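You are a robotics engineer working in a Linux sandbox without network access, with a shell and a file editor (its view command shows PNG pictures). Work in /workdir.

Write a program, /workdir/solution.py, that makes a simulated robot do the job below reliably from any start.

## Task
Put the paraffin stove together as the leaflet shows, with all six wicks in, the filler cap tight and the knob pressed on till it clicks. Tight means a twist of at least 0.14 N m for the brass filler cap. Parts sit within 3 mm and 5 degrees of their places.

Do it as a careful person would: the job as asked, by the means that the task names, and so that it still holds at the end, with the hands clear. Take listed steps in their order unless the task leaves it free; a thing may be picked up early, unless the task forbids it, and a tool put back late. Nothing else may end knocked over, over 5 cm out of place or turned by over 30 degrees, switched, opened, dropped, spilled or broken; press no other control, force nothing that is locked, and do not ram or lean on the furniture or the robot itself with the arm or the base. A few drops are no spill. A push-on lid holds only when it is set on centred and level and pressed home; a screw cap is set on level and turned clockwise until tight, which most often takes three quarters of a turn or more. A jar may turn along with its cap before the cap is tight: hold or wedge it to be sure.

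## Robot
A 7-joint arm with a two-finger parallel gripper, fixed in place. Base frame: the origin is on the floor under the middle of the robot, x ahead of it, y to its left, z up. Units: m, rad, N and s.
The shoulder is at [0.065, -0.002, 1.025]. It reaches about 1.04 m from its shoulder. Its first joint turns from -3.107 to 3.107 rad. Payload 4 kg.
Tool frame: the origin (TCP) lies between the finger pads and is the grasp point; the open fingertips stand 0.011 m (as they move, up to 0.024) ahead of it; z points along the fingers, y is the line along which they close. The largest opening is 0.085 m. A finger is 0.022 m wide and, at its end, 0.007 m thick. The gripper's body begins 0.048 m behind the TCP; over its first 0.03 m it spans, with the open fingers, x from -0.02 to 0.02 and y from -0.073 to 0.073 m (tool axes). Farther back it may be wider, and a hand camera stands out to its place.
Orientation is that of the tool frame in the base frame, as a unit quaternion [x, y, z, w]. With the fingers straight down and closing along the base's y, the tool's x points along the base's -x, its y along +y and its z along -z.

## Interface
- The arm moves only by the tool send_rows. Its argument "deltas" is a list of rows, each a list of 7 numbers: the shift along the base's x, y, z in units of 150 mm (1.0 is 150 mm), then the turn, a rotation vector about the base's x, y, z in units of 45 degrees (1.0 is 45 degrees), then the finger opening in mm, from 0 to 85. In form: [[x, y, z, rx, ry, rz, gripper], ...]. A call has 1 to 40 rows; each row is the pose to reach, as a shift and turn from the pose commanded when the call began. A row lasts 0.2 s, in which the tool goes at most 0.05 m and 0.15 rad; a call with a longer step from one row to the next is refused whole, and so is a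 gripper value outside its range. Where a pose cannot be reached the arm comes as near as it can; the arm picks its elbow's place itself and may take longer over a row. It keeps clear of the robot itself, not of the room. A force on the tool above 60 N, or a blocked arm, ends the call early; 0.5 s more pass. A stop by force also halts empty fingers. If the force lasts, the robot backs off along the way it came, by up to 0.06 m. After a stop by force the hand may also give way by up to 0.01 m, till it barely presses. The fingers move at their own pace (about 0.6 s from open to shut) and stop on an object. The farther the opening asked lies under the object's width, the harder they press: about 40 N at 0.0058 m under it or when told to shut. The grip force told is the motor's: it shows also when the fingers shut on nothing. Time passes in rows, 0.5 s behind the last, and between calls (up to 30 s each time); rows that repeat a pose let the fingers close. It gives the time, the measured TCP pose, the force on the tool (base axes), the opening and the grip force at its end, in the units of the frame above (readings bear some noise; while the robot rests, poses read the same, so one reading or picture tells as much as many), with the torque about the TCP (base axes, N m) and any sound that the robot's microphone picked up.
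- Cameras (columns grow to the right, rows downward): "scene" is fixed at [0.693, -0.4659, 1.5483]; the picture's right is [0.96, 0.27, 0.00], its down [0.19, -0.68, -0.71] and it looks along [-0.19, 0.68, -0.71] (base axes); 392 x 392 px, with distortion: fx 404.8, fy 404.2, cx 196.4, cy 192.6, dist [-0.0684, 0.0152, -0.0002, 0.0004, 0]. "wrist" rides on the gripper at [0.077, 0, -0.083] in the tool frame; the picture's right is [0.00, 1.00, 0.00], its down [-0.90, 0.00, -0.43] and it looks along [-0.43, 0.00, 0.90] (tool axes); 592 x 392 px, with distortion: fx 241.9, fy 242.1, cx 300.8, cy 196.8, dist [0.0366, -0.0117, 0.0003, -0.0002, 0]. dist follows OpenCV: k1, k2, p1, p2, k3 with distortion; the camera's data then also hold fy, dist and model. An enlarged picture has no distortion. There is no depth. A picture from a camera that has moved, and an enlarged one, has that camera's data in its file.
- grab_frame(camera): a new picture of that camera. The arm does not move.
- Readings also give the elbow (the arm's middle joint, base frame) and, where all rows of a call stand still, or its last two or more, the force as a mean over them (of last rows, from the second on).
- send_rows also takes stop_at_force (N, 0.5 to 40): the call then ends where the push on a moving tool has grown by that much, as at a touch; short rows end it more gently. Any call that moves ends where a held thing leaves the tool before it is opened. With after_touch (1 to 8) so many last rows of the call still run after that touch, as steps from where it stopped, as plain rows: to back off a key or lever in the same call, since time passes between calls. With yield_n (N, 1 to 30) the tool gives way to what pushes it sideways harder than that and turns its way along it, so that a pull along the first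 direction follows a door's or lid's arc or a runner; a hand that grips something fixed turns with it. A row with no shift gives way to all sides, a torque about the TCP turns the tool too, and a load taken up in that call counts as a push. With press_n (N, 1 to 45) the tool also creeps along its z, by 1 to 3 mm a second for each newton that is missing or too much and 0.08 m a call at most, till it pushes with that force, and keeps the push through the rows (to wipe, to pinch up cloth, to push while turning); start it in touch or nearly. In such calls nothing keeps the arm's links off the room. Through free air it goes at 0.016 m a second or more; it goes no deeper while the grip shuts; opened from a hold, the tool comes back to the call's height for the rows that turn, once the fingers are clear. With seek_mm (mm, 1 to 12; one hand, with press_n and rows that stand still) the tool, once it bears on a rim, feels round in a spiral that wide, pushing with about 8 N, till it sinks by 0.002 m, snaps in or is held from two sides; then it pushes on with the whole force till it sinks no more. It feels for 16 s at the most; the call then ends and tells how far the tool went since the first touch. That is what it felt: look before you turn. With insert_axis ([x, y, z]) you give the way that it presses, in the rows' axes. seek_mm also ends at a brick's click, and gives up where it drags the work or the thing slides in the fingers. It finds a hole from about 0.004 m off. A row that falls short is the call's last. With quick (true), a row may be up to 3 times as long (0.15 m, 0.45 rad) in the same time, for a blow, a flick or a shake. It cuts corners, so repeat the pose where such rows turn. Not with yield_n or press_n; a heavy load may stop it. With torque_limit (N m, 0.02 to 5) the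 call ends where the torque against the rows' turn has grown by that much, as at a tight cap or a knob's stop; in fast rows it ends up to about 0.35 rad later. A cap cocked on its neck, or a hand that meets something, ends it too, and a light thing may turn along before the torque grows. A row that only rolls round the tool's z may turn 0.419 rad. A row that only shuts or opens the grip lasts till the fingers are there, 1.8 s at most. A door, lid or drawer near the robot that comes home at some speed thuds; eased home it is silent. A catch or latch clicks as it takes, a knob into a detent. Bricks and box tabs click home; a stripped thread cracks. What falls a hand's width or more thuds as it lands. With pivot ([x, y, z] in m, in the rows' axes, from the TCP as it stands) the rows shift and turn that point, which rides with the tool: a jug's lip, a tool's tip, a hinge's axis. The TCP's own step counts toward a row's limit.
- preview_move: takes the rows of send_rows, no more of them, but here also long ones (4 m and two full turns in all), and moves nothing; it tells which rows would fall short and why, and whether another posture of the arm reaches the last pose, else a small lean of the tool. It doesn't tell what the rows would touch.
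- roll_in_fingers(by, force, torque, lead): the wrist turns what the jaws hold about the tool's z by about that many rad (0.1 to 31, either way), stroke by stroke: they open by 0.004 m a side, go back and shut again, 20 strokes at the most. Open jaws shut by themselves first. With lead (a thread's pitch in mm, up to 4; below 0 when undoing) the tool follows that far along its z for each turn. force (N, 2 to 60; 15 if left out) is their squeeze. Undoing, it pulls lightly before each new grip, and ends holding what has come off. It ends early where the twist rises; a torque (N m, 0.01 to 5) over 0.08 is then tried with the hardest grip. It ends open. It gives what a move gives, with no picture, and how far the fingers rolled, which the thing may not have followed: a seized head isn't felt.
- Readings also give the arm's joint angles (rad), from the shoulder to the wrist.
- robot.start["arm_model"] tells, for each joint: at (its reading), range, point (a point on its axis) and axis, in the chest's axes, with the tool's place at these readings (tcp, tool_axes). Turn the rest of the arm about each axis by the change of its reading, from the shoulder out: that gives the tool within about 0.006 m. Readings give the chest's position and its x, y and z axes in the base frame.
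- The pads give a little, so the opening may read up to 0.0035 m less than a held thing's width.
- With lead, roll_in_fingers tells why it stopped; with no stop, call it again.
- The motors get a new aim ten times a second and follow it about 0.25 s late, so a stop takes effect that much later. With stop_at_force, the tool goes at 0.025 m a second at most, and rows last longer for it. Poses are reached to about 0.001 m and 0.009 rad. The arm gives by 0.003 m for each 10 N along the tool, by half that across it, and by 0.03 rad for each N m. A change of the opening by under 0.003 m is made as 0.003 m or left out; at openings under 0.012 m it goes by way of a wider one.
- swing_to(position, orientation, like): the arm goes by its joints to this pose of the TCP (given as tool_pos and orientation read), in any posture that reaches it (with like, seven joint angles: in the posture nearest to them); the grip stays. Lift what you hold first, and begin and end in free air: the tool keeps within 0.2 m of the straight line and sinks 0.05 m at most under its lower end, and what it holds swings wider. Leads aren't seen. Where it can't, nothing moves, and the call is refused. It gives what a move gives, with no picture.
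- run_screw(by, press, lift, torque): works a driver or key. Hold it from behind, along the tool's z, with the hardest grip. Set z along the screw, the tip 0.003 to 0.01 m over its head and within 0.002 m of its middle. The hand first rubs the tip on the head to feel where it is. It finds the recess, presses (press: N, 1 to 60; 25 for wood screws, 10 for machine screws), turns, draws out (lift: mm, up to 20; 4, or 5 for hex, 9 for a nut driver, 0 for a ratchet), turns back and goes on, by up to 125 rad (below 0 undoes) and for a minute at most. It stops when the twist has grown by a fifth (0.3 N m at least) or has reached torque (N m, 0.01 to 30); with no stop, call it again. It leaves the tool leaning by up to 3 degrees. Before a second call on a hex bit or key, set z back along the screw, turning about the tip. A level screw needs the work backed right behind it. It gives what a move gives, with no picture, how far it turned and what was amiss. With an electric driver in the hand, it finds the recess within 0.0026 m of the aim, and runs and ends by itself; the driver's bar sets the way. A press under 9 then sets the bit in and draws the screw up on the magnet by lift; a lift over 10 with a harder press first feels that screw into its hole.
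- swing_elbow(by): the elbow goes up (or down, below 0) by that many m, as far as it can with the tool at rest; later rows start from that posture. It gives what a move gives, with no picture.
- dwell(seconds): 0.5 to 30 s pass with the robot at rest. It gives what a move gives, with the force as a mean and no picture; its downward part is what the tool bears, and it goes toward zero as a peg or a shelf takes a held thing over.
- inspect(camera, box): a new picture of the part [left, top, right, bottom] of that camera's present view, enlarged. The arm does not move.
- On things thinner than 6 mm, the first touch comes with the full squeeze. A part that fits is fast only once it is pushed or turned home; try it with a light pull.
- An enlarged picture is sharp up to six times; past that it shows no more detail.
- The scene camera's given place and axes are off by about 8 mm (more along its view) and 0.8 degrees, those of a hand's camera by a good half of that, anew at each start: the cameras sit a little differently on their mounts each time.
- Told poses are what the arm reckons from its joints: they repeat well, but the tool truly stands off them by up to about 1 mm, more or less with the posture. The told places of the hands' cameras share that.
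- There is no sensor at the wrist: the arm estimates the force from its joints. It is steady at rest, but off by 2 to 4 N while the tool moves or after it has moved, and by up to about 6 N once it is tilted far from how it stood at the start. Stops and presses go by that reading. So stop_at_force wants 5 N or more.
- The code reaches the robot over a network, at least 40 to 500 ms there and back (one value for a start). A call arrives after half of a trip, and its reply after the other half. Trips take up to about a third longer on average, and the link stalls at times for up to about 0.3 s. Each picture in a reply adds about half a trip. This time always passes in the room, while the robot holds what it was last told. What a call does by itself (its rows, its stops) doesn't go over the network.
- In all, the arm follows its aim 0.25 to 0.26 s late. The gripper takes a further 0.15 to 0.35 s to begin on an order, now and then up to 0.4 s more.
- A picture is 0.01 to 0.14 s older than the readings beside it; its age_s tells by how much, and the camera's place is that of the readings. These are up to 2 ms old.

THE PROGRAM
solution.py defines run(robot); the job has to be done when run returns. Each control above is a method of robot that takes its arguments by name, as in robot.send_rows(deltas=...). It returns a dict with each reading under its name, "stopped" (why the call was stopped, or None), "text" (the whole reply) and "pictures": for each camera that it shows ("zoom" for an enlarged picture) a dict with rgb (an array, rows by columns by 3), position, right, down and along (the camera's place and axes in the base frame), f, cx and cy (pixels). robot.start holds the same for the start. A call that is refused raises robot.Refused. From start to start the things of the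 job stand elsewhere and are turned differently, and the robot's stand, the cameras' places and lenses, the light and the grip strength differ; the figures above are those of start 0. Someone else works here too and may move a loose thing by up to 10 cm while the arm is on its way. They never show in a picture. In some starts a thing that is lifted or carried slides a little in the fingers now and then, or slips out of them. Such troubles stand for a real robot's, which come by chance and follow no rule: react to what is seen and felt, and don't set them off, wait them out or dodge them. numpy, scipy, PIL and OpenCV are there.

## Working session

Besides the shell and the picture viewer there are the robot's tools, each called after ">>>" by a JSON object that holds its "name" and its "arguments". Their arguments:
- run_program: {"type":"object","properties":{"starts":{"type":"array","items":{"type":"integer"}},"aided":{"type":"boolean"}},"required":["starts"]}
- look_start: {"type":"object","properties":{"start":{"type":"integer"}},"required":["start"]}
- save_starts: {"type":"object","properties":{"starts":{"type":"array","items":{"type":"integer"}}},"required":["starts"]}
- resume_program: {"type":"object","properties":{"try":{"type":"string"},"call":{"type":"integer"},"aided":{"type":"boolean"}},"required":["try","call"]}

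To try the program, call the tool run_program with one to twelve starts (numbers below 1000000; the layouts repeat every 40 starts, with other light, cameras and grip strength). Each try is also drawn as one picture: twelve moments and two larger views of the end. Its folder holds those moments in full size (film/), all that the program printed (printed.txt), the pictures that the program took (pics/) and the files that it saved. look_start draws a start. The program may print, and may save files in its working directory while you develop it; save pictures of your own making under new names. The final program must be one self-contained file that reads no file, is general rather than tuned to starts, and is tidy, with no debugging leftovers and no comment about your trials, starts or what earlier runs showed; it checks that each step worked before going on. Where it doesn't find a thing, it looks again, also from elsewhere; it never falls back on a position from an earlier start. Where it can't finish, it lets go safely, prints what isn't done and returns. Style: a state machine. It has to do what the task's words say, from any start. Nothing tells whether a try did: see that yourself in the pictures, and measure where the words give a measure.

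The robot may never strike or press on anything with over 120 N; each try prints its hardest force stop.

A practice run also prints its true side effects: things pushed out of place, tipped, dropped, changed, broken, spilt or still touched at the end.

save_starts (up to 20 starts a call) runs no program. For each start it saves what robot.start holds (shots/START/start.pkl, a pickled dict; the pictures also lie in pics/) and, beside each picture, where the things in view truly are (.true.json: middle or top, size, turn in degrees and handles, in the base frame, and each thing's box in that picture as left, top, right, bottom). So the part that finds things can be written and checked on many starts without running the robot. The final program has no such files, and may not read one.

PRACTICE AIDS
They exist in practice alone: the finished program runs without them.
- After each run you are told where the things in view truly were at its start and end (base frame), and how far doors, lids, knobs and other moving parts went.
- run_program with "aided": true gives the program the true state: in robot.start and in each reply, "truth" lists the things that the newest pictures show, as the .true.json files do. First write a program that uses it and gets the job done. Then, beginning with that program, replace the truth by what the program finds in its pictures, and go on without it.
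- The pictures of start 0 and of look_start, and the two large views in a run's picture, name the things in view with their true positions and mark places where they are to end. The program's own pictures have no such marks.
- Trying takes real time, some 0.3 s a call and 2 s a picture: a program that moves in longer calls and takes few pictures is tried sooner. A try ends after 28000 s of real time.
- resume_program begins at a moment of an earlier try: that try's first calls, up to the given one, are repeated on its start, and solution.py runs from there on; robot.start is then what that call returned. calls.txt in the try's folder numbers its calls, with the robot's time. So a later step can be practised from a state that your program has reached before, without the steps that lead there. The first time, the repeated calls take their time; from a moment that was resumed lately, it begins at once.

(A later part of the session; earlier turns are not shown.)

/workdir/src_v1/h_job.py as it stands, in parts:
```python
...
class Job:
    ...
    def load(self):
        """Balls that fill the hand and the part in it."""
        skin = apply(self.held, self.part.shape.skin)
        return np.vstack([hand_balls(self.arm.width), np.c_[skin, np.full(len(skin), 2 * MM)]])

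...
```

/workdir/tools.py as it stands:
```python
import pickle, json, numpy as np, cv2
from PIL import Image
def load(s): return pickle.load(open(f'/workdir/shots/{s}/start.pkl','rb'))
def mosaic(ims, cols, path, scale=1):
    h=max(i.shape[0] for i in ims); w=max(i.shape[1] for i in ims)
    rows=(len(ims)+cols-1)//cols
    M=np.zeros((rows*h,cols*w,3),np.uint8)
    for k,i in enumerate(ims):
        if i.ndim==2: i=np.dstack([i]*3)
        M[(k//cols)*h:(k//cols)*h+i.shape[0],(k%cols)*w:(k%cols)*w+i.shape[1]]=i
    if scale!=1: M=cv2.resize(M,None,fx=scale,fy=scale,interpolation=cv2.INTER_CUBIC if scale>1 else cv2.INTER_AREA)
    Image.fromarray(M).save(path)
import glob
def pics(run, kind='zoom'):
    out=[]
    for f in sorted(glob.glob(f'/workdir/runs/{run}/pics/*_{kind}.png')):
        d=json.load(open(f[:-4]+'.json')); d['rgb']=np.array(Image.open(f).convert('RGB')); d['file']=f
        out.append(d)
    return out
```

```bash
cd /workdir; cat src/h_job.py; cat exp/hooks.py
```

```text
# ---------------------------------------------------------------- the job

CAP_TORQUE, CAP_LEAD = 0.25, 2.0    # N m, mm
MOST_TRIES = 16                     # for one step


class Hopeless(Exception):
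    """The job cannot be finished."""


class Job:
    """The state machine. Each state is a method that gives the next state, or None at the end."""

    def __init__(self, robot):
        self.robot = robot
        self.arm, self.room = Arm(robot), Room()
        self.eyes = Eyes(self.arm, self.room)
        self.surveys = self.steps_done = 0
        self.part = self.grip = None
        self.gripped = None     # the part's pose in the tool's frame when it was gripped, or after it last slid
        self.held = None        # the same, as last measured
        self.tries = self.detours = self.misses = 0
        self.failed = []        # tool poses that have gone wrong in this step
        self.target = None      # the tool pose that the hand is on its way to
        self.trouble = None

    @property
    def step(self):
        return STEPS[self.steps_done]

    def run(self):
        state = self.find_tank
        while state:
            try:
                state = state()
            except (Trouble, self.robot.Refused) as trouble:
                print(f"{state.__name__}: {trouble}")
                self.trouble, state = trouble, self.again(self.recover)
            except Hopeless as reason:
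                print(f"{state.__name__}: {reason}")
                state = self.give_up

    def again(self, state):
        """The state with which to try once more, unless the step has been tried too often."""
        self.tries += 1
        return state if self.tries < MOST_TRIES else self.give_up

    def planner(self):
        return Planner(self.room, self.part, self.step, self.failed, self.detours)

    # ---- finding the things

    def find_tank(self):
        arm, eyes, room = self.arm, self.eyes, self.room
        room.tank.pose = None
        arm.move(within_reach(moved(arm.tool, UP * max(room.table + 0.42 - arm.tool[2, 3], 0))))
        all_round = [at_height(SHOULDER + 0.55 * compass(angle * DEG), room.table) for angle in (45, 0, 90, -45, -90)]
        for place in eyes.green_places(arm.scene()) + all_round:
            arm.swing_to(viewpoint(place, 0.42, azimuth_of(place), arm, room))
            room.tank.pose = eyes.spot_tank()
            if room.tank.pose is not None and eyes.calibrate():
                return self.survey
        raise Hopeless("the tank is not to be seen")

    def survey(self):
        room = self.room
        self.eyes.survey(self.surveys)
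        self.surveys += 1
        missing = any(thing.pose is None for thing in (room.rack, *room.parts))
        return self.survey if missing and self.surveys < 3 else self.choose_part

    def choose_part(self):
        """Takes up the next step with the part of its kind that is easiest to get at."""
        room = self.room
        self.tries, self.detours, self.failed = 0, 0, []
        if self.steps_done == len(STEPS):
            return self.finish
        for part in room.seated():
            if part.step is self.step:
                self.part = part
                return self.fasten
        known = [part for part in room.loose(self.step.kind) if part.pose is not None]
        if not known:
            self.part = room.loose(self.step.kind)[0]
            return self.search
        self.part = min(known, key=lambda part: flat_distance(part.middle, room.tank.middle))
        return self.approach

    def search(self):
        """Finds a part that is not where it was thought to be."""
        room, part = self.room, self.part
        part.lose()
        self.eyes.find_stove()
        if not self.eyes.search(part):
            raise Hopeless(f"the {part.kind.name} is not to be seen")
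        for step in room.open_steps(part.kind):
            if room.is_on_seat(part.pose, step):
                part.base, part.step = room.tank, step
                return self.fasten if step is self.step else self.choose_part
        if flat_distance(part.middle, room.tank.middle) < 0.1 and part.middle[2] > room.table + 0.05:
            part.base = room.tank
        return self.approach

    # ---- taking a part to its seat

    def approach(self):
        """Goes to the part, and measures it from high above and from near by."""
        arm, eyes, part = self.arm, self.eyes, self.part
        self.grip = self.planner().best_grip()[1]
        if self.grip is None:
            raise Hopeless(f"the {part.kind.name} lies where the hand cannot get at it")
        self.target, on_part = self.grip.tool, inverse(part.pose) @ self.grip.tool
        arm.opening = self.grip.width + OPEN_BY
        eyes.cruise_over(drawn_back(self.target, 0.045))
        if eyes.measure_loose(part):
            arm.move(drawn_back(part.pose @ on_part, 0.045), step=0.018)
            if eyes.measure_loose(part):
                self.target = part.pose @ on_part
                return self.take_hold
        raise Trouble(f"the {part.kind.name} is not where it was")

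    def take_hold(self):
        arm, part, tool, width = self.arm, self.part, self.target, self.grip.width
        arm.move(drawn_back(tool, 0.03))
        if arm.feel(tool, 8):
            if norm(origin(tool) - origin(arm.tool)) > 3 * MM:
                raise Trouble("the hand met something")
            arm.nudge(UP * 0.8 * MM)
        arm.set_opening(0)
        if not max(width - 3 * MM, 0.8 * MM) < arm.width < width + 3 * MM:
            raise Trouble(f"the fingers did not close on the {part.kind.name}")
        self.held = moved(inverse(arm.tool) @ tool, origin(inverse(arm.tool) @ tool) * (0, -1, 0)) @ self.grip.held
        arm.holding, arm.sounds, part.base, self.gripped, self.misses = True, [], None, self.held, 0
        return self.carry

    def check_hold(self):
        """Measures the part in the hand. Tells whether it still sits there about as it did."""
        before = self.held
        self.held, has_slid = self.eyes.measure_held(self.part, self.gripped)
        self.gripped = self.held if has_slid else self.gripped
        self.part.pose = self.arm.tool @ self.held
        return self.part.shape.apart(before, self.held) < 6 * MM

    def lift_toward(self, planner):
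        """Lifts the part, and takes it toward the target till it is high enough. Gives the rest of the way."""
        arm, room, shape = self.arm, self.room, self.part.shape
        load = apply(self.held, np.vstack([shape.skin, shape.middle]))
        balls = np.vstack([hand_balls(arm.width), np.c_[load, np.full(len(load), 2 * MM)]])
        stove_top = max(thing.skin[:, 2].max() for thing in (room.tank, *room.seated())) + 4 * MM
        columns = np.vstack([columns_over(planner.rods), [*room.tank.middle[:2], 0.16, stove_top]])
        way = route(arm.tool, self.target, balls, columns, room.table, 0.016, planner.ground)
        summit = int(np.argmax([pose[2, 3] > way[-1][2, 3] - 2 * MM for pose in way]))
        lifts = np.arange(0.02, way[0][2, 3] - arm.tool[2, 3] - 0.02, 0.02)
        arm.move(*[within_reach(moved(arm.tool, UP * lift), origin(self.held)) for lift in lifts], way[0], step=0.012)
        if summit:
            arm.move(*way[1:summit + 1], step=0.03)
        return way[summit:]

    def carry(self):
        """Takes the part over its seat or its resting place, with a look at it before it passes over the stove."""
        planner = self.planner()
        setting = (planner.best_setting(self.held, self.grip.width, aside=self.misses > 2)[1]
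                   or planner.best_setting(self.held, self.grip.width)[1])
        if setting is None:
            raise Hopeless(f"there is no way to set the {self.part.kind.name} down")
        self.target = setting.tool
        way = self.lift_toward(planner)
        if not self.check_hold():
            return self.again(self.carry)
        self.arm.move(*way, step=0.03)
        return self.line_up if setting.on_seat else self.set_down

    def tool_for(self, height):
        """The tool pose that holds the part level and straight over its seat, its foot at this height."""
        pose, seat = self.target @ self.held, self.room.seat(self.step)
        pose = turned(pose, swing(axis(pose), UP), origin(pose))
        if self.part.kind.symmetry:
            pose = turned(pose, UP * wrap(yaw(seat) - yaw(pose), self.part.kind.symmetry), origin(pose))
        return moved(pose, at_height(origin(seat), self.room.table + height) - origin(pose)) @ inverse(self.held)

    def line_up(self):
        """Brings the part just over its guide, measuring it and the stove till they agree."""
        arm, room, part, step = self.arm, self.room, self.part, self.step
        for _ in range(6):
            planned, steady = origin(room.seat(step)), self.check_hold()
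            if not self.eyes.measure_stove(planned):
                raise Trouble("the tank is not where it was")
            if not steady or flat_distance(planned, origin(room.seat(step))) > 0.012:
                return self.again(self.carry)
            wanted = self.tool_for((step.entry + 5) * MM)
            off = origin(wanted @ self.held) - origin(part.pose)
            if norm(off[:2]) < 1.2 * MM and abs(off[2]) < 4 * MM and tilt_of(part.pose) < 1.2 * DEG:
                break
            if off[2] < -6 * MM and norm(off[:2]) > 3 * MM:
                arm.move(moved(arm.tool, at_height(off, 0)), step=0.01)
            if arm.feel(wanted, 8):
                arm.rise(0.012)
        return self.lower

    def lower(self):
        """Lowers the part till it rests on its seat, or till it will slide home by itself."""
        arm, room, part, step = self.arm, self.room, self.part, self.step
        planned = (self.target @ self.held)[2, 3] - room.table
        seat = step.seat[2] * MM
        arm.feel(self.tool_for(np.clip(planned, seat + 1.5 * MM, seat + 21 * MM) if step.drop else seat - 2 * MM))
        part.pose = arm.tool @ self.held
        if part.pose[2, 3] - room.table < (step.entry - 6 if step.drop else step.seat[2] + 3.5) * MM:
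            return self.let_go
        arm.rise(room.table + (step.entry + 5) * MM - part.pose[2, 3])
        self.misses += 1
        return self.again(self.line_up if self.misses <= 2 else self.carry)

    def release(self):
        arm = self.arm
        arm.set_opening(self.grip.width + RELEASE_BY)
        arm.move(within_reach(drawn_back(arm.tool, 0.045)), step=0.01)

    def let_go(self):
        """Leaves the part on its seat and checks that it is there."""
        room, part = self.room, self.part
        self.release()
        part.pose = frame(origin(room.seat(self.step)), UP * yaw(part.pose))
        found = self.eyes.measure_seated(part)
        if found.score < STILL_THERE or not room.is_on_seat(found.pose, self.step):
            raise Trouble(f"the {part.kind.name} is not seen on its seat")
        part.pose, part.base, part.step = found.pose, room.tank, self.step
        return self.fasten

    def set_down(self):
        """Puts the part on bare table, to take a better hold of it."""
        self.arm.feel(moved(self.target, -UP * 3 * MM))
        self.part.pose = self.target @ self.held
        self.release()
        self.detours += 1
        return self.again(self.approach)

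    # ---- making the knob and the cap fast

    def fasten(self):
        return {KNOB: self.press_knob, CAP: self.tighten_cap}.get(self.part.kind, self.step_done)

    def fast_height(self):
        return self.room.table + (self.step.seat[2] - self.step.sink) * MM

    def go_over(self, point, opening, pitches):
        """Takes the hand over a point. Gives the steepest tool pose in reach that has the fingertips there."""
        arm, room = self.arm, self.room
        rods, balls = room.obstacles(without=[self.part]), hand_balls(opening)
        tools = [hand_down(point, azimuth_of(point) + turn, pitch) @ frame(-UP * fingertip(opening))
                 for pitch, turn in product(pitches, np.arange(-90, 91, 15) * DEG)]
        choices = [(strain(tool) + strain(moved(tool, UP * 0.03)) + 10 * pitch_of(tool), tool) for tool in tools]
        self.target = cheapest(choices, lambda tool: crowding(place_balls(tool, balls), rods, room.table))[1]
        if self.target is None:
            raise Hopeless(f"the {self.part.kind.name} is out of reach")
        self.eyes.cruise_over(moved(self.target, UP * 0.03))
        return self.target

    def press_knob(self):
        """Presses on the knob with the shut fingertips, harder and harder and always straight down, till it clicks."""
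        arm, part = self.arm, self.part
        if not arm.has_heard("snap"):
            arm.opening = 0
            tool = self.go_over(apply(part.pose, UP * 18 * MM), 0, np.arange(0, 21, 4) * DEG)
            if pitch_of(tool) > DEG:
                tool = moved(tool, compass(heading_of(tool)) * 8 * MM + UP * 0.011 * np.sin(pitch_of(tool)))
            arm.move(moved(tool, UP * 0.02), moved(tool, UP * 0.004), step=0.015)
            arm.nudge(np.zeros(3))
            rest, inward = arm.force.copy(), -compass(azimuth_of(origin(tool)))
            arm.feel(moved(tool, -UP * 0.004), 5)
            for push in (8, 14, 20, 26, 32, 38, 44, 50, 50):
                if not arm.has_heard("snap"):
                    missing = UP * push - (arm.force - rest)
                    arm.nudge((-missing * (0.3, 0.3, 0.65) + inward * missing[2] * 0.1) * MM)
            arm.rise(0.05)
        if not arm.has_heard("snap"):
            raise Trouble("the knob did not click")
        part.pose[2, 3] = self.fast_height()
        return self.step_done

    def tighten_cap(self):
        """Screws the cap down till the twist says that it is tight, and sees that it has gone home."""
        arm, part = self.arm, self.part
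        width = CAP.holds[0].width * MM
        arm.opening = width + OPEN_BY
        tool = self.go_over(apply(part.pose, UP * 3 * MM), width, [0])
        arm.move(moved(tool, UP * 0.018), step=0.015)
        if arm.feel(tool, 8):
            raise Trouble("the hand met something")
        tight = arm.screw(3.5, CAP_TORQUE, CAP_LEAD)
        arm.set_opening(width + OPEN_BY)
        arm.rise(0.045)
        part.pose[2, 3] = self.fast_height()
        if not tight or not self.eyes.measure_stove():
            raise Trouble("the cap did not get tight")
        found = self.eyes.measure_seated(part, play_up=2)
        if found.score < STILL_THERE or found.pose[2, 3] > self.fast_height() + 2.5 * MM:
            raise Trouble("the cap has not gone home")
        return self.step_done

    def step_done(self):
        self.steps_done += 1
        return self.choose_part

    # ---- trouble, and the end

    def recover(self):
        """Backs away from what went wrong, and goes on with the part in the hand or looks for it again."""
        arm, part = self.arm, self.part
        if isinstance(self.trouble, Slipped):
            part.pose = arm.tool @ self.held
        elif self.target is not None:
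            self.failed.append(self.target)
        if part is not None and not arm.holding and self.grip is not None:
            arm.set_opening(max(arm.opening, self.grip.width + RELEASE_BY))
            arm.feel(within_reach(drawn_back(arm.tool, 0.04)), 15)
        arm.rise(0.04)
        if isinstance(self.trouble, FellShort):
            self.unwind()
        if part is None:
            return self.survey if self.surveys else self.find_tank
        self.misses += 1
        return self.carry if arm.holding else self.search

    def unwind(self):
        """Rises clear of everything and takes the arm's easiest posture."""
        arm = self.arm
        home = at_height(SHOULDER + 0.45 * compass(azimuth_of(origin(arm.tool))), self.room.table + 0.42)
        arm.follow([within_reach(moved(arm.tool, UP * (home[2] - arm.tool[2, 3])))], 0.02, np.inf)
        arm.swing_to(hand_down(home, azimuth_of(home), 15 * DEG))

    def give_up(self):
        """Tells what is left undone, sets down what the hand holds and takes the hand clear."""
        arm = self.arm
        print("Not done:", ", ".join(step.kind.name for step in STEPS[self.steps_done:]))
        for action in (self.go_aside, self.put_down, lambda: arm.rise(0.1)):
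            try:
                action()
            except (Trouble, self.robot.Refused) as trouble:
                print(f"give_up: {trouble}")

    def go_aside(self):
        """Takes what the hand holds over bare table, if there is a place for it."""
        if self.arm.holding:
            planner = self.planner()
            setting = planner.best_setting(self.held, self.grip.width, aside=True)[1]
            if setting:
                self.target = setting.tool
                self.arm.move(*self.lift_toward(planner), step=0.03)

    def put_down(self):
        """Lowers what the hand holds till it rests on something, and lets go of it."""
        arm = self.arm
        if arm.holding:
            lowest = apply(arm.tool @ self.held, self.part.shape.skin)[:, 2].min()
            arm.feel(moved(arm.tool, UP * (self.room.table - 3 * MM - lowest)))
            self.release()

    def finish(self):
        self.arm.rise(0.08)
        print("The stove is complete.")


def run(robot):
    Job(robot).run()


# ======== development hooks
import pickle, time, functools, sys
np.set_printoptions(precision=1, suppress=True, linewidth=200)
DEV = dict(job=None, n=0, log=[], photos=[], t0=time.process_time(), clock=0, calls=0, drop=None, drops={}, skip=False, rng=np.random.default_rng(1))
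def _pose_txt(p):
    if p is None: return 'None'
    j = DEV['job']; z = j.room.table
    return '(%.1f %.1f %.1f) tilt %.1f dir %.0f yaw %.1f' % (p[0,3]*1e3, p[1,3]*1e3, (p[2,3]-z)*1e3, tilt_of(p)/DEG, bearing(axis(p))/DEG, yaw(p)/DEG)
def _snap(job):
    r = job.room; T = [r.tank, r.rack, *r.parts]
    return dict(mount=job.arm.mount.offset, table=r.table, opening=job.arm.opening, tool=job.arm.tool, width=job.arm.width, done=job.steps_done, part=T.index(job.part) if job.part in T else None,
        things=[(None if t.pose is None else t.pose.copy(), T.index(t.base) if t.base else None, [s is t.step for s in STEPS].index(True) if t.step else None) for t in T])
def _state(name):
    f = getattr(Job, name)
    @functools.wraps(f)
    def g(self, *a):
        DEV['job'] = self
        print('>>', name, self.step.kind.name if self.steps_done < len(STEPS) else '', 't=%.0f cpu=%.0f call=%d' % (DEV['clock'], time.process_time()-DEV['t0'], DEV['calls']))
        if name in ('choose_part', 'approach'): DEV['log'].append(dict(what=name, snap=_snap(self), call=DEV['calls']))
        return f(self, *a)
    setattr(Job, name, g)
for _n in 'find_tank survey choose_part search approach take_hold carry line_up lower let_go set_down press_knob tighten_cap recover unwind give_up finish'.split(): _state(_n)
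_read0 = Arm._read
def _read(self, r):
    DEV['clock'] = r.get('clock', 0); DEV['q'] = r.get('joint angles')
    extra = [l for l in r.get('text','').split('\n') if l and l.split(':')[0] not in ('clock','tool_pos','orientation','wrist_force','moment','gripper_width','grasp_force','joint angles','elbow','chest position','chest axes','mean force') and 'joints allow' not in l]
    if r.get('stopped') or r.get('heard') or 'out of reach' in r.get('text',''):
        print('   !!', (r.get('stopped') or '').replace('the force on the tool changed by as much as was asked; the commanded pose now lies on the row\'s line, as far along as the tool got','TOUCH'), '|', r.get('heard'), '| F', np.array(r['wrist_force']), 'w %.1f' % (r['gripper_width']*1e3), 'tcp', np.array(r['tool_pos'])*1e3, 'q', np.array(r['joint angles']), [e[:190] for e in extra if not e.startswith(('stopped','heard','stops so'))])
    return _read0(self, r)
Arm._read = _read
_photo0 = Arm.photo
def _photo(self, *a, **k):
    v = _photo0(self, *a, **k); v.n = DEV['n']; DEV['n'] += 1; DEV['photos'].append(dict(tool=v.tool, width=v.width, truth=DEV.get('truth'), clock=DEV['clock'], tag=DEV.get('tag')))
    return v
Arm.photo = _photo
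TN = {'knob':'red wick knob','filler cap':'brass filler cap','wick':'cotton wick','inner sleeve':'inner burner sleeve','outer sleeve':'outer burner sleeve','chimney':'green chimney','leg':'stove leg','top ring':'black top ring','pan support':'pan support','tank':'stove tank'}
def _true(kind, pose):
    T = DEV.get('truth') or []
    T = T.get('things', []) if isinstance(T, dict) else T
    L = [t for t in T if t['name'] == TN[kind.name]]
    if not L or pose is None: return ''
    c = apply(pose, kind.shape.middle)
    t = min(L, key=lambda t: norm(t['centre'] - c))
    return '| T-e %s tilt %s yaw %s' % ((t['centre'] - c) * 1e3, t['tilt'], t['yaw'])
def _keep(name, *results):
    f = globals()[name]
    def g(*a, **k):
        r = f(*a, **k); DEV.setdefault('r_' + name, []).append(r); return r
    globals()[name] = g
_keep('fit'); _keep('settle')
def _eye(name, report):
    f = getattr(Eyes, name)
    def g(self, *a, **k):
        job = DEV['job']; snap = _snap(job); n0 = DEV['n']; DEV['r_fit'] = []; DEV['r_settle'] = []; t0 = time.process_time()
        r = f(self, *a, **k)
        ns = [v.n for v in a[1]] if name == 'locate' else list(range(n0, DEV['n']))
        print('     ', name, 'v', ns, report(self, r, *a))
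        DEV['log'].append(dict(what=name, snap=snap, after=_snap(job), views=ns, args=[x for x in a if isinstance(x, np.ndarray)], result=tuple(r) if isinstance(r, Match) else r, call=DEV['calls']))
        return r
    setattr(Eyes, name, g)
_eye('measure_loose', lambda e, r, p: 'score %.2f %s %s' % (DEV['r_settle'][-1].score, _pose_txt(DEV['r_settle'][-1].pose), _true(p.kind, DEV['r_settle'][-1].pose)))
_eye('measure_stove', lambda e, r, *a: 'scores %s %s %s' % (' '.join('%.2f' % m.score for m in DEV['r_settle']), _pose_txt(e.room.tank.pose), _true(TANK, e.room.tank.pose)))
_eye('measure_held', lambda e, r, p, h: '%s %s change %s %.1fdeg w %.1f %s' % (' '.join('%.2f/%.0f' % (m.score, m.merit) for m in DEV['r_fit'][:3]), 'SLID' * int(r[1]), (origin(e.arm.tool @ r[0]) - origin(e.arm.tool @ h)) * 1e3, turn_along([r[0], h]) / DEG, e.arm.width * 1e3, _true(p.kind, e.arm.tool @ r[0])))
_eye('measure_seated', lambda e, r, p, *a: '%s score %.2f off %s tilt %.1f yaw %.1f %s' % (' '.join('%.2f/%.0f' % (m.score, m.merit) for m in DEV['r_fit']), r.score, (origin(r.pose) - origin(e.room.seat(DEV['job'].step))) * 1e3, tilt_of(r.pose) / DEG, wrap(yaw(r.pose) - yaw(e.room.tank.pose), p.kind.symmetry or 1e-3) / DEG, _true(p.kind, r.pose)))
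_eye('locate', lambda e, r, p, *a: 'LOCATE %s score %.2f size %.0f %s %s' % (p.kind.name, r.score, r.size, _pose_txt(r.pose), _true(p.kind, r.pose)))
def _tool_txt(t): return 'rel %.0f pitch %.0f roll %.0f' % (wrap(heading_of(t)-azimuth_of(origin(t)))/DEG, pitch_of(t)/DEG, np.arcsin(t[2,1])/DEG)
_bg0 = Planner.best_grip
def _bg(self):
    c, g = _bg0(self)
    if g is not None: print('      grip cost %.2f' % c, g.family, _tool_txt(g.tool), 'crowd %.1f' % self.crowding(g.tool, g.width + OPEN_BY), _pose_txt(self.part.pose))
    return c, g
Planner.best_grip = _bg
_bs0 = Planner.best_setting
def _bs(self, held, width, bound=np.inf, aside=False):
    c, s = _bs0(self, held, width, bound, aside)
    if s is not None and np.isinf(bound): print('      setting cost %.2f' % c, 'seat' if s.on_seat else 'ASIDE', _tool_txt(s.tool), _pose_txt(s.tool @ held))
    return c, s
Planner.best_setting = _bs
_route0 = route
def route(start, goal, balls, columns, table, spacing, ground=None):
    way = _route0(start, goal, balls, columns, table, spacing, ground)
    job = DEV['job']
    if ground:
        DEV['log'].append(dict(what='route', snap=_snap(job), way=np.array(way), load=balls[-1], goal=goal))
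        key = job.steps_done
        if DEV['drops'].get(key, 0) > 0:
            pts = [origin(start) + UP * h for h in np.arange(0, way[0][2,3] - start[2,3], .016)] + [origin(p) for p in way]
            pts = [p for p in pts if p[2] > start[2,3] + 0.05] or pts[-1:]
            DEV['drop'] = pts[DEV['rng'].integers(len(pts))]
    return way
_send0 = Arm._send
def _send(self, poses, **o):
    if DEV['drop'] is not None and self.holding:
        hit = [k for k, p in enumerate(poses) if norm(origin(p) - DEV['drop']) < 0.016]
        if hit:
            k = max(hit[0] - 1, 0); poses = (poses + poses[-1:] * 3)[:k + 4][:40]; DEV['drop'] = None; DEV['drops'][DEV['job'].steps_done] -= 1
            rows = [[*(origin(p) - origin(self.aim)) / 0.15, *rotvec_of(p @ inverse(self.aim)) / (np.pi / 4), 0 if i < k else min(self.width * 1e3 + 14, 85)] for i, p in enumerate(poses)]
            self.holding = False; self._read(self.robot.send_rows(deltas=np.array(rows).tolist())); self._read(self.robot.dwell(seconds=.6)); self.opening = self.width
            print('   DROPPED on purpose at', origin(self.tool) * 1e3); raise Slipped('dropped on purpose')
    return _send0(self, poses, **o)
Arm._send = _send
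class _Counter:
    def __init__(s, r): s._r = r
    def __getattr__(s, n):
        a = getattr(s._r, n)
        if n in ('Refused', 'start'): return a
        def f(**k):
            DEV['calls'] += 1
            r = a(**k)
            if r.get('truth') is not None: DEV['truth'] = r['truth']
            return r
        return f
_give0 = Job.give_up
def _give(self):
    if not DEV['skip'] or self.part is None: return _give0(self)
    print('SKIPPING', self.step.kind.name); _give0(self)
    if self.arm.holding: self.release()
    self.part.lose(); self.part.kind = RACK; self.steps_done += 1
    return self.choose_part
Job.give_up = _give
def run(robot):
    try:
        job = Job(_Counter(robot)); DEV['job'] = job
        DEV['rng'] = np.random.default_rng(int(abs(robot.start['tool_pos'][0]) * 1e6) + DEV.get('seed', 0))
        job.run()
    except Exception:
        import traceback; traceback.print_exc(file=sys.stdout); print('CRASH')
    finally:
        r = job.room
        pickle.dump(dict(log=DEV['log'], photos=DEV['photos'], clutter=r.clutter, free=r.free, map_points=r.map_points, cam=job.arm.camera_in_tool), open('log.pkl', 'wb'))
        print(' ' * 3000)
```

```bash
cd /workdir; cat t24.py; cat exp/ik.py; cat an.py; cat sub.py; cat dev.py; ls runs; ls exp
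```

```text
from dev import *
def chain(M,chest):
    def fk(q):
        T=np.eye(4); J=[]
        for p,a,at,qq in zip(M['point'],M['axis'],M['at'],q):
            p=apply(T,np.array(p)+chest); a=T[:3,:3]@unit(a); J.append((p,a)); T=turned(T,a*(qq-at),p)
        E=frame(np.array(M['tcp'])+chest); u,_,vt=np.linalg.svd(np.transpose(M['tool_axes'])); E[:3,:3]=u@vt; E=T@E
        return E,np.array([[*np.cross(a,origin(E)-p),*a] for p,a in J]).T
    return fk
if __name__=='__main__':
  for run in ('022_start0','022_start1'):
    D=pickle.load(open(f'runs/{run}/ik.pkl','rb')); S=D['start']; fk=chain(S['arm_model'],np.array(S['chest position'])); L=D['L']; N=[]
    for a,b in zip(L,L[1:]):
        q=np.array(a['q']); 
        for p in b['poses']:
            for _ in range(6):
                E,J=fk(q); e=np.r_[origin(p)-origin(E),rotvec_of(p@inverse(E))]; q=q+np.linalg.pinv(J)@e*.6
        d=np.array(b['q'])-q; n=np.linalg.svd(fk(q)[1])[2][-1]; n*=np.sign(n[2])
        N.append((d@n,norm(d-(d@n)*n),norm(q-a['q']),*q,*n))
    N=np.array(N); print(run,'null err',np.percentile(N[:,0],(0,10,50,90,100)),'other',np.percentile(N[:,1],(50,90,100)),'move',np.median(N[:,2]))
    for r in N[np.argsort(-abs(N[:,0]))[:8]]: print(r[:3],r[3:10],r[10:])
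def run(robot):
    arm = Arm(robot); rng = np.random.default_rng(int(abs(robot.start['tool_pos'][0]) * 1e6)); L = []
    arm.move(moved(arm.tool, UP * (1.12 - arm.tool[2, 3])))
    def rows_of(poses): return [[*(origin(p) - origin(arm.aim)) / 0.15, *rotvec_of(p @ inverse(arm.aim)) / (np.pi / 4), 85] for p in poses]
    for k in range(26):
        az = rng.uniform(10, 80) * DEG; d = rng.uniform(.38, .65)
        big = k % 3 != 0
        goal = hand_down(at_height(SHOULDER + compass(az) * d, rng.uniform(1.08, 1.13)), az + rng.uniform(-110, 110) * DEG, (rng.choice([-35, 50, 40]) if big else rng.uniform(0, 20)) * DEG)
        if np.isinf(strain(goal)): continue
        n = int(max(norm(origin(goal) - origin(arm.aim)) / .03, turn_along(blend(arm.aim, goal, np.linspace(0, 1, 5))) / .12)) + 1
        poses = blend(arm.aim, goal, np.arange(1, n + 1) / n)
        if turn_along([arm.aim, goal]) < 2.7:
            r = robot.preview_move(deltas=rows_of(poses[:40]))
            if k < 3 or 'short' in r['text']: print('PREVIEW', {a: b for a, b in r.items() if a != 'pictures'})
        short = False
        for i in range(0, n, 4):
            r = robot.send_rows(deltas=rows_of(poses[i:i + 4])); arm._read(r)
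            L.append(dict(k=k, poses=poses[i:i + 4], tool=arm.tool, q=r['joint angles'], short='out of reach' in r['text']))
            if 'out of reach' in r['text']: short = True; break
            arm.aim = poses[i:i + 4][-1]
        print(k, _tool_txt(goal), 'd %.2f' % d, np.array(r['joint angles']), 'SHORT' * short)
        if short:
            try: arm.swing_to(hand_down(at_height(SHOULDER + compass(az) * .45, 1.16), az, .25)); print('swung')
            except robot.Refused as e: print('refused', e); break
            L.append(dict(k=-1, poses=[], tool=arm.tool, q=DEV['q'], short=True))
    pickle.dump(dict(L=L, start={a: b for a, b in robot.start.items() if a != 'pictures'}), open('ik.pkl', 'wb'))
"""an.py run [from-regex]: prints the anomalies of runs"""
import sys,glob,re
for d in sorted(glob.glob(f'/workdir/runs/{sys.argv[1]}*')):
    L=[l.rstrip() for l in open(d+'/printed.txt') if l.strip()]
    print('=====',d[14:])
    if len(sys.argv)>2:
        k=[i for i,l in enumerate(L) if re.search(sys.argv[2],l)]
        n=int(sys.argv[3]) if len(sys.argv)>3 else 999
        if k: print('\n'.join(l[:210] for l in L[k[0]:k[0]+n]))
        continue
    state=''
    for l in L:
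        if l.startswith('>>'):
            state=l[3:]
            if re.match('search|set_down|give_up|finish|unwind',state): print(l)
        elif not l.startswith(' ') or 'LOCATE' in l or 'DROPPED' in l or 'ASIDE' in l: print('  ',l.strip()[:170],'' if l.startswith(' ') else '['+state+']')
        elif '!!' in l and not re.search('knob|cap',state): print('  ',re.sub(r'; the commanded pose is now the measured one|\| None| q \[.*?\]| \[\]','',l.strip())[:190],'['+state.split(' t=')[0]+']')
def sub(f,a,b,n=1):
    f=f if '/' in f else [x for x in __import__('glob').glob('/workdir/src/*.py') if x.split('/')[-1].startswith(f)][0]
    s=open(f).read(); assert a in s,(f,a); open(f,'w').write(s.replace(a,b) if n==0 else s.replace(a,b,n))
import sys,glob,time; sys.path.insert(0,'/workdir')
for f in sorted(glob.glob('/workdir/src/*.py')): exec(compile(open(f).read(),f,'exec'))
from tools import *
np.set_printoptions(precision=2,suppress=True,linewidth=170)
def mkview(d,mount):
    T=np.eye(4); T[:3,:3]=d['R']; T[:3,3]=d['p']
    return View(d,mount,T,d['w'])
def draw(v,items,s=1,blockers=NO_RODS,im=None):
    if im is None: im=cv2.resize(v.rgb,None,fx=s,fy=s,interpolation=cv2.INTER_CUBIC)
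    for shape,pose in items:
        local=v.edges_of(shape,pose,blockers).local
        for u in v.pixels(local):
            if abs(u).max()<5000: cv2.circle(im,tuple(int(a) for a in np.round((u+.5)*s-.5)),1,(255,0,255),-1)
    return im
002_start1
003_start0
004_start0
005_start0
006_start9
007_start9
008_start9
009_start9
010_start9
011_start9
012_start0
013_start0
013_start1
013_start2
013_start3
013_start4
013_start5
013_start6
013_start7
013_start8
013_start9
014_start9
015_start9
016_start2
016_start3
016_start9
017_start0
017_start2
017_start3
017_start9
018_start0
018_start3
018_start4
018_start5
018_start9
019_start11
019_start13
019_start6
019_start7
020_start0
020_start1
020_start2
020_start3
021_start0
021_start1
021_start3
021_start4
021_start5
021_start6
021_start7
021_start8
022_start0
022_start1
arm1.py
base0.py
e2.py
e3.py
e4.py
hooks.py
ik.py
m1.py
m2.py
m3.py
phys.py
sides.py
slide.py
vis0.py
```

```bash
cd /workdir; for s in 0 1 3 4 5 6 7 8; do echo "== $s"; grep -o " q \[[^]]*\]" runs/021_start$s/printed.txt | awk 'NR%3==0' | tr -d '\n' | cut -c1-900; echo; done; python an.py 021_start8 'search' 70 | cut -c1-200
```

```text
== 0
 q [ 0.5  1.  -0.1  0.7  0.1  1.3 -0. ] q [ 0.2  1.1 -0.3  0.7  0.2  1.2  0.4]

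== 1

== 3
 q [ 0.7  0.4 -0.3  2.1  0.3  0.5 -0.3]

== 4
 q [ 0.9  0.9  0.7  1.2 -0.5  1.2 -0.7] q [ 1.   0.6  0.6  1.8 -0.4  0.9 -1.7]

== 5
 q [ 0.6  0.8 -0.   1.3  0.   1.1 -0.3] q [ 0.2  1.   0.1  0.9 -0.1  1.3  0.4]

== 6
 q [ 0.6  0.5 -0.1  1.9 -0.1  0.6  0.2]

== 7
 q [ 0.3  0.6 -0.3  1.7  0.3  0.7 -0.2] q [ 0.1  1.  -0.8  0.7  0.2  1.7  1.8]

== 8
 q [ 0.9  1.3  1.7  1.   1.5 -2.1 -3.1] q [ 0.9  1.   1.7  0.9  1.7 -2.1 -3.1] q [ 0.9  1.   1.7  0.9  1.7 -2.1 -3.1] q [ 0.9  0.8  1.6  0.8  1.8 -2.1 -3.1] q [ 0.9  0.8  1.6  0.7  1.8 -2.1 -3.1] q [ 1.   1.3  1.2  1.4  2.5 -0.9 -1.5] q [ 0.4  1.1  1.3  0.7  2.1 -2.1 -3.1] q [ 0.4  1.1  1.4  0.8  2.  -2.1 -3.1] q [ 0.4  1.   1.4  0.7  2.  -2.1 -3.1]

===== 021_start8
>> search knob t=110 cpu=68 call=45
      measure_stove v [22] scores 0.84 (424.1 431.0 0.0) tilt 0.0 dir 0 yaw -43.4 | T-e [ 1.2 -0.2  0.1] tilt 0 yaw -43.0
      locate v [23, 24, 25] LOCATE knob score 0.79 size 186 (624.8 426.3 18.0) tilt 180.0 dir 90 yaw -0.0
>> approach knob t=126 cpu=76 call=53
      grip cost 18.27 (-125, 1, 0, 1) rel 8 pitch 55 roll -0 crowd 2.3 (624.8 426.3 18.0) tilt 180.0 dir 90 yaw -0.0
      measure_loose v [26] score 0.74 (625.0 427.1 18.0) tilt 180.0 dir 90 yaw -0.0
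      measure_loose v [27] score 0.74 (625.3 427.3 18.1) tilt 180.0 dir 90 yaw -0.0
>> take_hold knob t=142 cpu=77 call=57
>> carry knob t=148 cpu=77 call=60
      setting cost 8.66 ASIDE rel -49 pitch -35 roll -13 (542.5 308.5 13.8) tilt 90.0 dir 164 yaw -106.3
      measure_held v [28] 0.77/32 0.76/31 0.78/31  change [-0.3  0.1 -0. ] 0.2deg w 27.5
   !!  | None | F [ 1.3  0.  -0.4] w 27.5 tcp [562.5 328.6 890.4] q [ 0.9  1.3  1.7  1.   1.5 -2.1 -3.1] ['out of reach, approached as far as the arm can: row 20 (row 20: joint 6, 7 at its end (1 is a
   !!  | None | F [ 1.2  1.  -0.6] w 27.5 tcp [561.9 326.3 890.6] q [ 0.9  1.3  1.7  1.   1.5 -2.1 -3.1] ['out of reach, approached as far as the arm can: row 1 (row 1: joint 6, 7 at its end (1 is at 
carry: the arm fell short
>> recover knob t=162 cpu=78 call=64
>> unwind knob t=164 cpu=78 call=65
   !!  | None | F [ 0.8  0.2 -0.1] w 27.5 tcp [ 564.4  333.  1082.9] q [ 0.9  1.   1.7  0.9  1.7 -2.1 -3.1] ['out of reach, approached as far as the arm can: row 9 (row 9: joint 6, 7 at its end (1 is 
   !!  | None | F [-0.1 -0.9  0.1] w 27.5 tcp [ 563.8  332.4 1092.4] q [ 0.9  1.   1.7  0.9  1.7 -2.1 -3.1] ['out of reach, approached as far as the arm can: row 1 (row 1: joint 6, 7 at its end (1 is 
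   !!  | None | F [ 1.2 -0.1  0. ] w 27.5 tcp [ 562.7  331.6 1101.4] q [ 0.9  1.   1.7  0.9  1.7 -2.1 -3.1] ['out of reach, approached as far as the arm can: row 1 (row 1: joint 6, 7 at its end (1 is 
   !!  | None | F [ 1.1  0.4 -0.7] w 27.5 tcp [ 562.7  330.5 1110.1] q [ 0.9  1.   1.7  0.8  1.7 -2.1 -3.1] ['out of reach, approached as far as the arm can: row 1 (row 1: joint 6, 7 at its end (1 is 
recover: it found no way there; nothing moved
>> recover knob t=169 cpu=78 call=70
>> carry knob t=170 cpu=78 call=71
      setting cost 8.82 ASIDE rel -89 pitch -35 roll 12 (538.8 303.6 13.6) tilt 90.0 dir 124 yaw -146.3
      measure_held v [29] 0.72/28 0.71/27 0.71/28  change [-0.  -0.1 -0. ] 0.2deg w 27.5
   !!  | None | F [ 0.1  0.  -0.5] w 27.5 tcp [ 558.5  325.6 1100.3] q [ 0.9  0.9  1.7  0.9  1.7 -2.  -3.1] ['out of reach, approached as far as the arm can: row 2 (row 2: joint 6, 7 at its end (1 is 
   !!  | None | F [ 0.5 -0.3  0. ] w 27.5 tcp [ 556.4  323.3 1087.4] q [ 0.9  1.   1.7  0.9  1.7 -2.1 -3.1] ['out of reach, approached as far as the arm can: row 1 (row 1: joint 6, 7 at its end (1 is 
   !!  | None | F [ 1.  -0.7  0.5] w 27.5 tcp [ 555.   321.8 1074.1] q [ 1.   1.   1.7  0.9  1.7 -2.  -3.1] ['out of reach, approached as far as the arm can: row 1 (row 1: joint 6, 7 at its end (1 is 
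carry: the arm fell short
>> recover knob t=175 cpu=79 call=76
>> unwind knob t=178 cpu=79 call=77
   !!  | None | F [1.  0.  0.8] w 27.5 tcp [ 555.2  319.1 1149.7] q [ 0.9  0.8  1.6  0.8  1.8 -2.  -3.1] ['out of reach, approached as far as the arm can: row 2 (row 2: joint 6, 7 at its end (1 is at 
recover: it found no way there; nothing moved
>> recover knob t=179 cpu=79 call=79
   !!  | None | F [0.7 0.4 0.3] w 27.5 tcp [ 554.5  318.2 1153.8] q [ 0.9  0.8  1.6  0.8  1.8 -2.1 -3.1] ['out of reach, approached as far as the arm can: row 1 (row 1: joint 6, 7 at its end (1 is at 
   !!  | None | F [0.5 0.4 0. ] w 27.5 tcp [ 553.5  318.4 1158. ] q [ 0.9  0.8  1.6  0.8  1.8 -2.1 -3.1] ['out of reach, approached as far as the arm can: row 1 (row 1: joint 6, 7 at its end (1 is at 
   !!  | None | F [1.4 0.7 0.3] w 27.5 tcp [ 552.5  317.  1161.8] q [ 0.9  0.8  1.6  0.8  1.8 -2.1 -3.1] ['out of reach, approached as far as the arm can: row 1 (row 1: joint 6, 7 at its end (1 is at 
recover: the arm fell short
>> recover knob t=182 cpu=79 call=82
>> unwind knob t=183 cpu=79 call=83
recover: it found no way there; nothing moved
>> recover knob t=184 cpu=79 call=85
   !!  | None | F [-0.1  0.2  0.3] w 27.5 tcp [ 549.1  313.9 1177.4] q [ 0.9  0.8  1.6  0.7  1.8 -2.1 -3.1] ['out of reach, approached as far as the arm can: row 3 (row 3: joint 6, 7 at its end (1 is 
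   !!  | None | F [ 0.6 -0.3  0.5] w 27.5 tcp [ 549.1  313.3 1181.2] q [ 0.9  0.8  1.6  0.7  1.8 -2.  -3.1] ['out of reach, approached as far as the arm can: row 1 (row 1: joint 6, 7 at its end (1 is 
   !!  | None | F [ 0.4 -0.6 -0.1] w 27.5 tcp [ 547.8  312.2 1183.5] q [ 0.9  0.8  1.6  0.7  1.8 -2.1 -3.1] ['out of reach, approached as far as the arm can: row 1 (row 1: joint 6, 7 at its end (1 is 
>> carry knob t=187 cpu=79 call=88
      setting cost 8.81 ASIDE rel 88 pitch -35 roll 9 (642.9 70.0 13.3) tilt 90.0 dir -84 yaw 6.2
      measure_held v [30] 0.71/28 0.71/28 0.72/28  change [-0.1 -0.3 -0.1] 0.4deg w 27.5
>> set_down knob t=195 cpu=80 call=91
   !! stopped in row 12: TOUCH | None | F [ 0.2 -1.9  2.9] w 27.5 tcp [639.4  77.1 768.4] q [ 1.   1.3  1.2  1.4  2.5 -0.9 -1.5] []
   !! stopped in row 3: TOUCH | None | F [ 0.4 -1.5  2.8] w 27.5 tcp [640.2  77.4 768.3] q [ 1.   1.3  1.2  1.4  2.5 -0.9 -1.5] []
>> approach knob t=203 cpu=80 call=95
      grip cost 14.14 (90, 0, 0, 0) rel -90 pitch 0 roll -9 crowd 0.0 (642.9 69.9 13.5) tilt 89.8 dir -84 yaw 6.0
   !!  | None | F [0.5 0.9 0.1] w 41.3 tcp [632.2  76.2 996.9] q [ 0.3  1.   1.1  0.6  2.2 -2.1 -3.1] ['out of reach, approached as far as the arm can: row 1 (row 1: joint 6, 7 at its end (1 is at the
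   !!  | None | F [ 0.4 -0.1 -0.2] w 41.3 tcp [631.   74.7 996.1] q [ 0.4  1.1  1.3  0.7  2.1 -2.1 -3.1] ['out of reach, approached as far as the arm can: row 2 (row 2: joint 6, 7 at its end (1 is at 
   !!  | None | F [ 0.2 -0.9 -0.4] w 41.3 tcp [628.8  72.9 994.8] q [ 0.4  1.1  1.4  0.8  2.  -2.1 -3.1] ['out of reach, approached as far as the arm can: row 2 (row 2: joint 6, 7 at its end (1 is at 
approach: the arm fell short
>> recover knob t=212 cpu=81 call=99
   !!  | None | F [ 0.9 -0.8  0.1] w 41.3 tcp [ 629.1   71.3 1001.7] q [ 0.4  1.1  1.4  0.8  2.  -2.1 -3.1] ['out of reach, approached as far as the arm can: row 3 (row 3: joint 6, 7 at its end (1 is 
recover: the arm fell short
>> recover knob t=214 cpu=81 call=101
   !!  | None | F [ 0.2 -0.7 -0.1] w 41.3 tcp [ 628.3   70.1 1008.2] q [ 0.4  1.1  1.4  0.8  2.  -2.1 -3.1] ['out of reach, approached as far as the arm can: row 3 (row 3: joint 6, 7 at its end (1 is 
recover: the arm fell short
>> recover knob t=217 cpu=81 call=103
   !!  | None | F [ 0.2 -0.7 -1. ] w 41.3 tcp [ 628.3   69.  1014.6] q [ 0.4  1.   1.4  0.8  2.  -2.  -3.1] ['out of reach, approached as far as the arm can: row 3 (row 3: joint 6, 7 at its end (1 is 
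recover: the arm fell short
>> recover knob t=219 cpu=81 call=105
   !!  | None | F [ 0.9  0.3 -0.8] w 41.3 tcp [ 627.8   66.9 1020.8] q [ 0.4  1.   1.4  0.7  2.  -2.1 -3.1] ['out of reach, approached as far as the arm can: row 3 (row 3: joint 6, 7 at its end (1 is 
recover: the arm fell short
>> recover knob t=221 cpu=81 call=107
```

```bash
cd /workdir; python - <<'E'
import pickle,numpy as np
np.set_printoptions(precision=3,suppress=True,linewidth=170)
D=pickle.load(open('runs/022_start0/ik.pkl','rb')); S=D['start']
for k,v in S['arm_model'].items(): print(k,v)
print(S['joint angles'],S['chest position'],S['tool_pos'])
print([k for k in S])
E
head -c 2500 runs/022_start0/printed.txt
```

```text
at [1.21475, 0.34348, -0.02496, 1.5776, 0.00908, 1.22016, 1.89997]
range [[-3.05433, 3.05433], [-2.19911, 2.19911], [-3.05433, 3.05433], [0.03491, 2.53073], [-3.05433, 3.05433], [-2.04204, 2.04204], [-3.05433, 3.05433]]
point [[0.06, 0.0, -0.1284], [0.065, -0.0019, 0.0], [0.0957, 0.0623, 0.1981], [0.1144, 0.1308, 0.3962], [0.1717, 0.3181, 0.3248], [0.2037, 0.4123, 0.2885], [0.2036, 0.4125, 0.121]]
axis [[0.0, 0.0, 1.0], [-0.9373, 0.3485, 0.0], [-0.1174, -0.3156, -0.9416], [-0.9452, 0.3265, 0.0084], [-0.304, -0.8888, 0.343], [-0.9462, 0.3235, -0.0001], [-0.0003, -0.0004, 1.0]]
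slides [False, False, False, False, False, False, False]
tcp [0.2037, 0.4125, -0.021]
tool_axes [[-1.0, 0.0002, -0.0003], [0.0002, 1.0, 0.0004], [0.0003, 0.0004, -1.0]]
[1.215, 0.344, -0.024, 1.578, 0.009, 1.22, 1.901] [0.0001, 0.0002, 1.0249] [0.2039, 0.4128, 1.0038]
['stopped', 'text', 'clock', 'tool_pos', 'orientation', 'wrist_force', 'moment', 'gripper_width', 'grasp_force', 'joint angles', 'elbow', 'chest position', 'chest axes', 'truth', 'arm_model']
0 rel -74 pitch 15 roll 0 d 0.45 [ 1.4  0.3  0.5  1.3  0.1  1.5 -1.3] 
PREVIEW {'stopped': None, 'text': 'every row is in reach', 'every row is in reach': '', 'truth': [{'name': 'stove tank', 'centre': [0.576, 0.366, 0.79], 'size': [0.208, 0.208, 0.1], 'yaw': -48.0, 'tilt': 0, 'foot_top_z': [0.74, 0.84]}, {'name': 'cotton wick', 'centre': [0.235, 0.527, 0.772], 'size': [0.01, 0.01, 0.054], 'yaw': -44.0, 'tilt': 0, 'foot_top_z': [0.745, 0.799]}, {'name': 'cotton wick', 'centre': [0.265, 0.498, 0.772], 'size': [0.01, 0.01, 0.054], 'yaw': -44.0, 'tilt': 0, 'foot_top_z': [0.745, 0.799]}, {'name': 'cotton wick', 'centre': [0.295, 0.468, 0.772], 'size': [0.01, 0.01, 0.054], 'yaw': -44.0, 'tilt': 0, 'foot_top_z': [0.745, 0.799]}, {'name': 'cotton wick', 'centre': [0.325, 0.439, 0.772], 'size': [0.01, 0.01, 0.054], 'yaw': -44.0, 'tilt': 0, 'foot_top_z': [0.745, 0.799]}, {'name': 'cotton wick', 'centre': [0.355, 0.41, 0.772], 'size': [0.01, 0.01, 0.054], 'yaw': -44.0, 'tilt': 0, 'foot_top_z': [0.745, 0.799]}, {'name': 'cotton wick', 'centre': [0.265, 0.558, 0.772], 'size': [0.01, 0.01, 0.054], 'yaw': -44.0, 'tilt': 0, 'foot_top_z': [0.745, 0.799]}, {'name': 'stove leg', 'centre': [0.326, 0.5, 0.818], 'size': [0.018, 0.018, 0.147], 'yaw': -44.0, 'tilt': 0, 'foot_top_z': [0.745, 0.892]}, {'name': 'stove leg', 'centre': [0.356, 0.47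, 0.818], 'size': [0.018, 0.018, 0.147], 'yaw': -44.0, 'tilt': 0, 'foot_top_z': [0.745, 0.892]}, {'name': 'stove leg', 'centre': [0.386, 0.441, 0.818], 'size': [0.018, 0.018, 0.147], 'yaw': -44.0, 'tilt': 0, 'foot_top_z': [0.745, 0.892]}, {'name': 'inner burner sleeve', 'centre': [0.55, 0.174, 0.77], 'size': [0.046, 0.046, 0.06], 'yaw': -64.0, 'tilt': 0, 'foot_top_z': [0.74, 0.8]}, {'name': 'outer burner sleeve', 'centre': [0.641, 0.137, 0.775], 'size': [0.089, 0.089, 0.07], 'yaw': -44.0, 'tilt': 0, 'foot_top_z': [0.74, 0.81]}, {'name': 'green chimney', 'centre': [0.463, 0.529, 0.787], 'size': [0.118, 0.118, 0.095], 'yaw': -43.0, 'tilt': 0, 'foot_top_z': [0.74, 0.835]}, {'name': 'black top ring', 'centre': [0.828, 0.17, 0.748], 'size': [0.21, 0.207, 0.017], 'yaw': -44.0, 'tilt': 0, 'foot_top_z': [0.74, 0.757]}, {'name': 'pan support', 'centre': [0.38, 0.693, 0.755], 'size': [0.142, 0.142, 0.031], 'yaw': 145.0, 'tilt': 0, 'foot_top_z': [0.74, 0.771]}, {'name': 'brass filler cap', 'centre': [0.799, -0.022, 0.748], 'size': [0.032, 0.032, 0.017], 'yaw': 68.0, 'tilt': 0, 'foot_top_z': [0.74, 0.757]}]}
1 rel -70 pitch 50 roll 0 d 0.59 [ 1.8  0.6 
```

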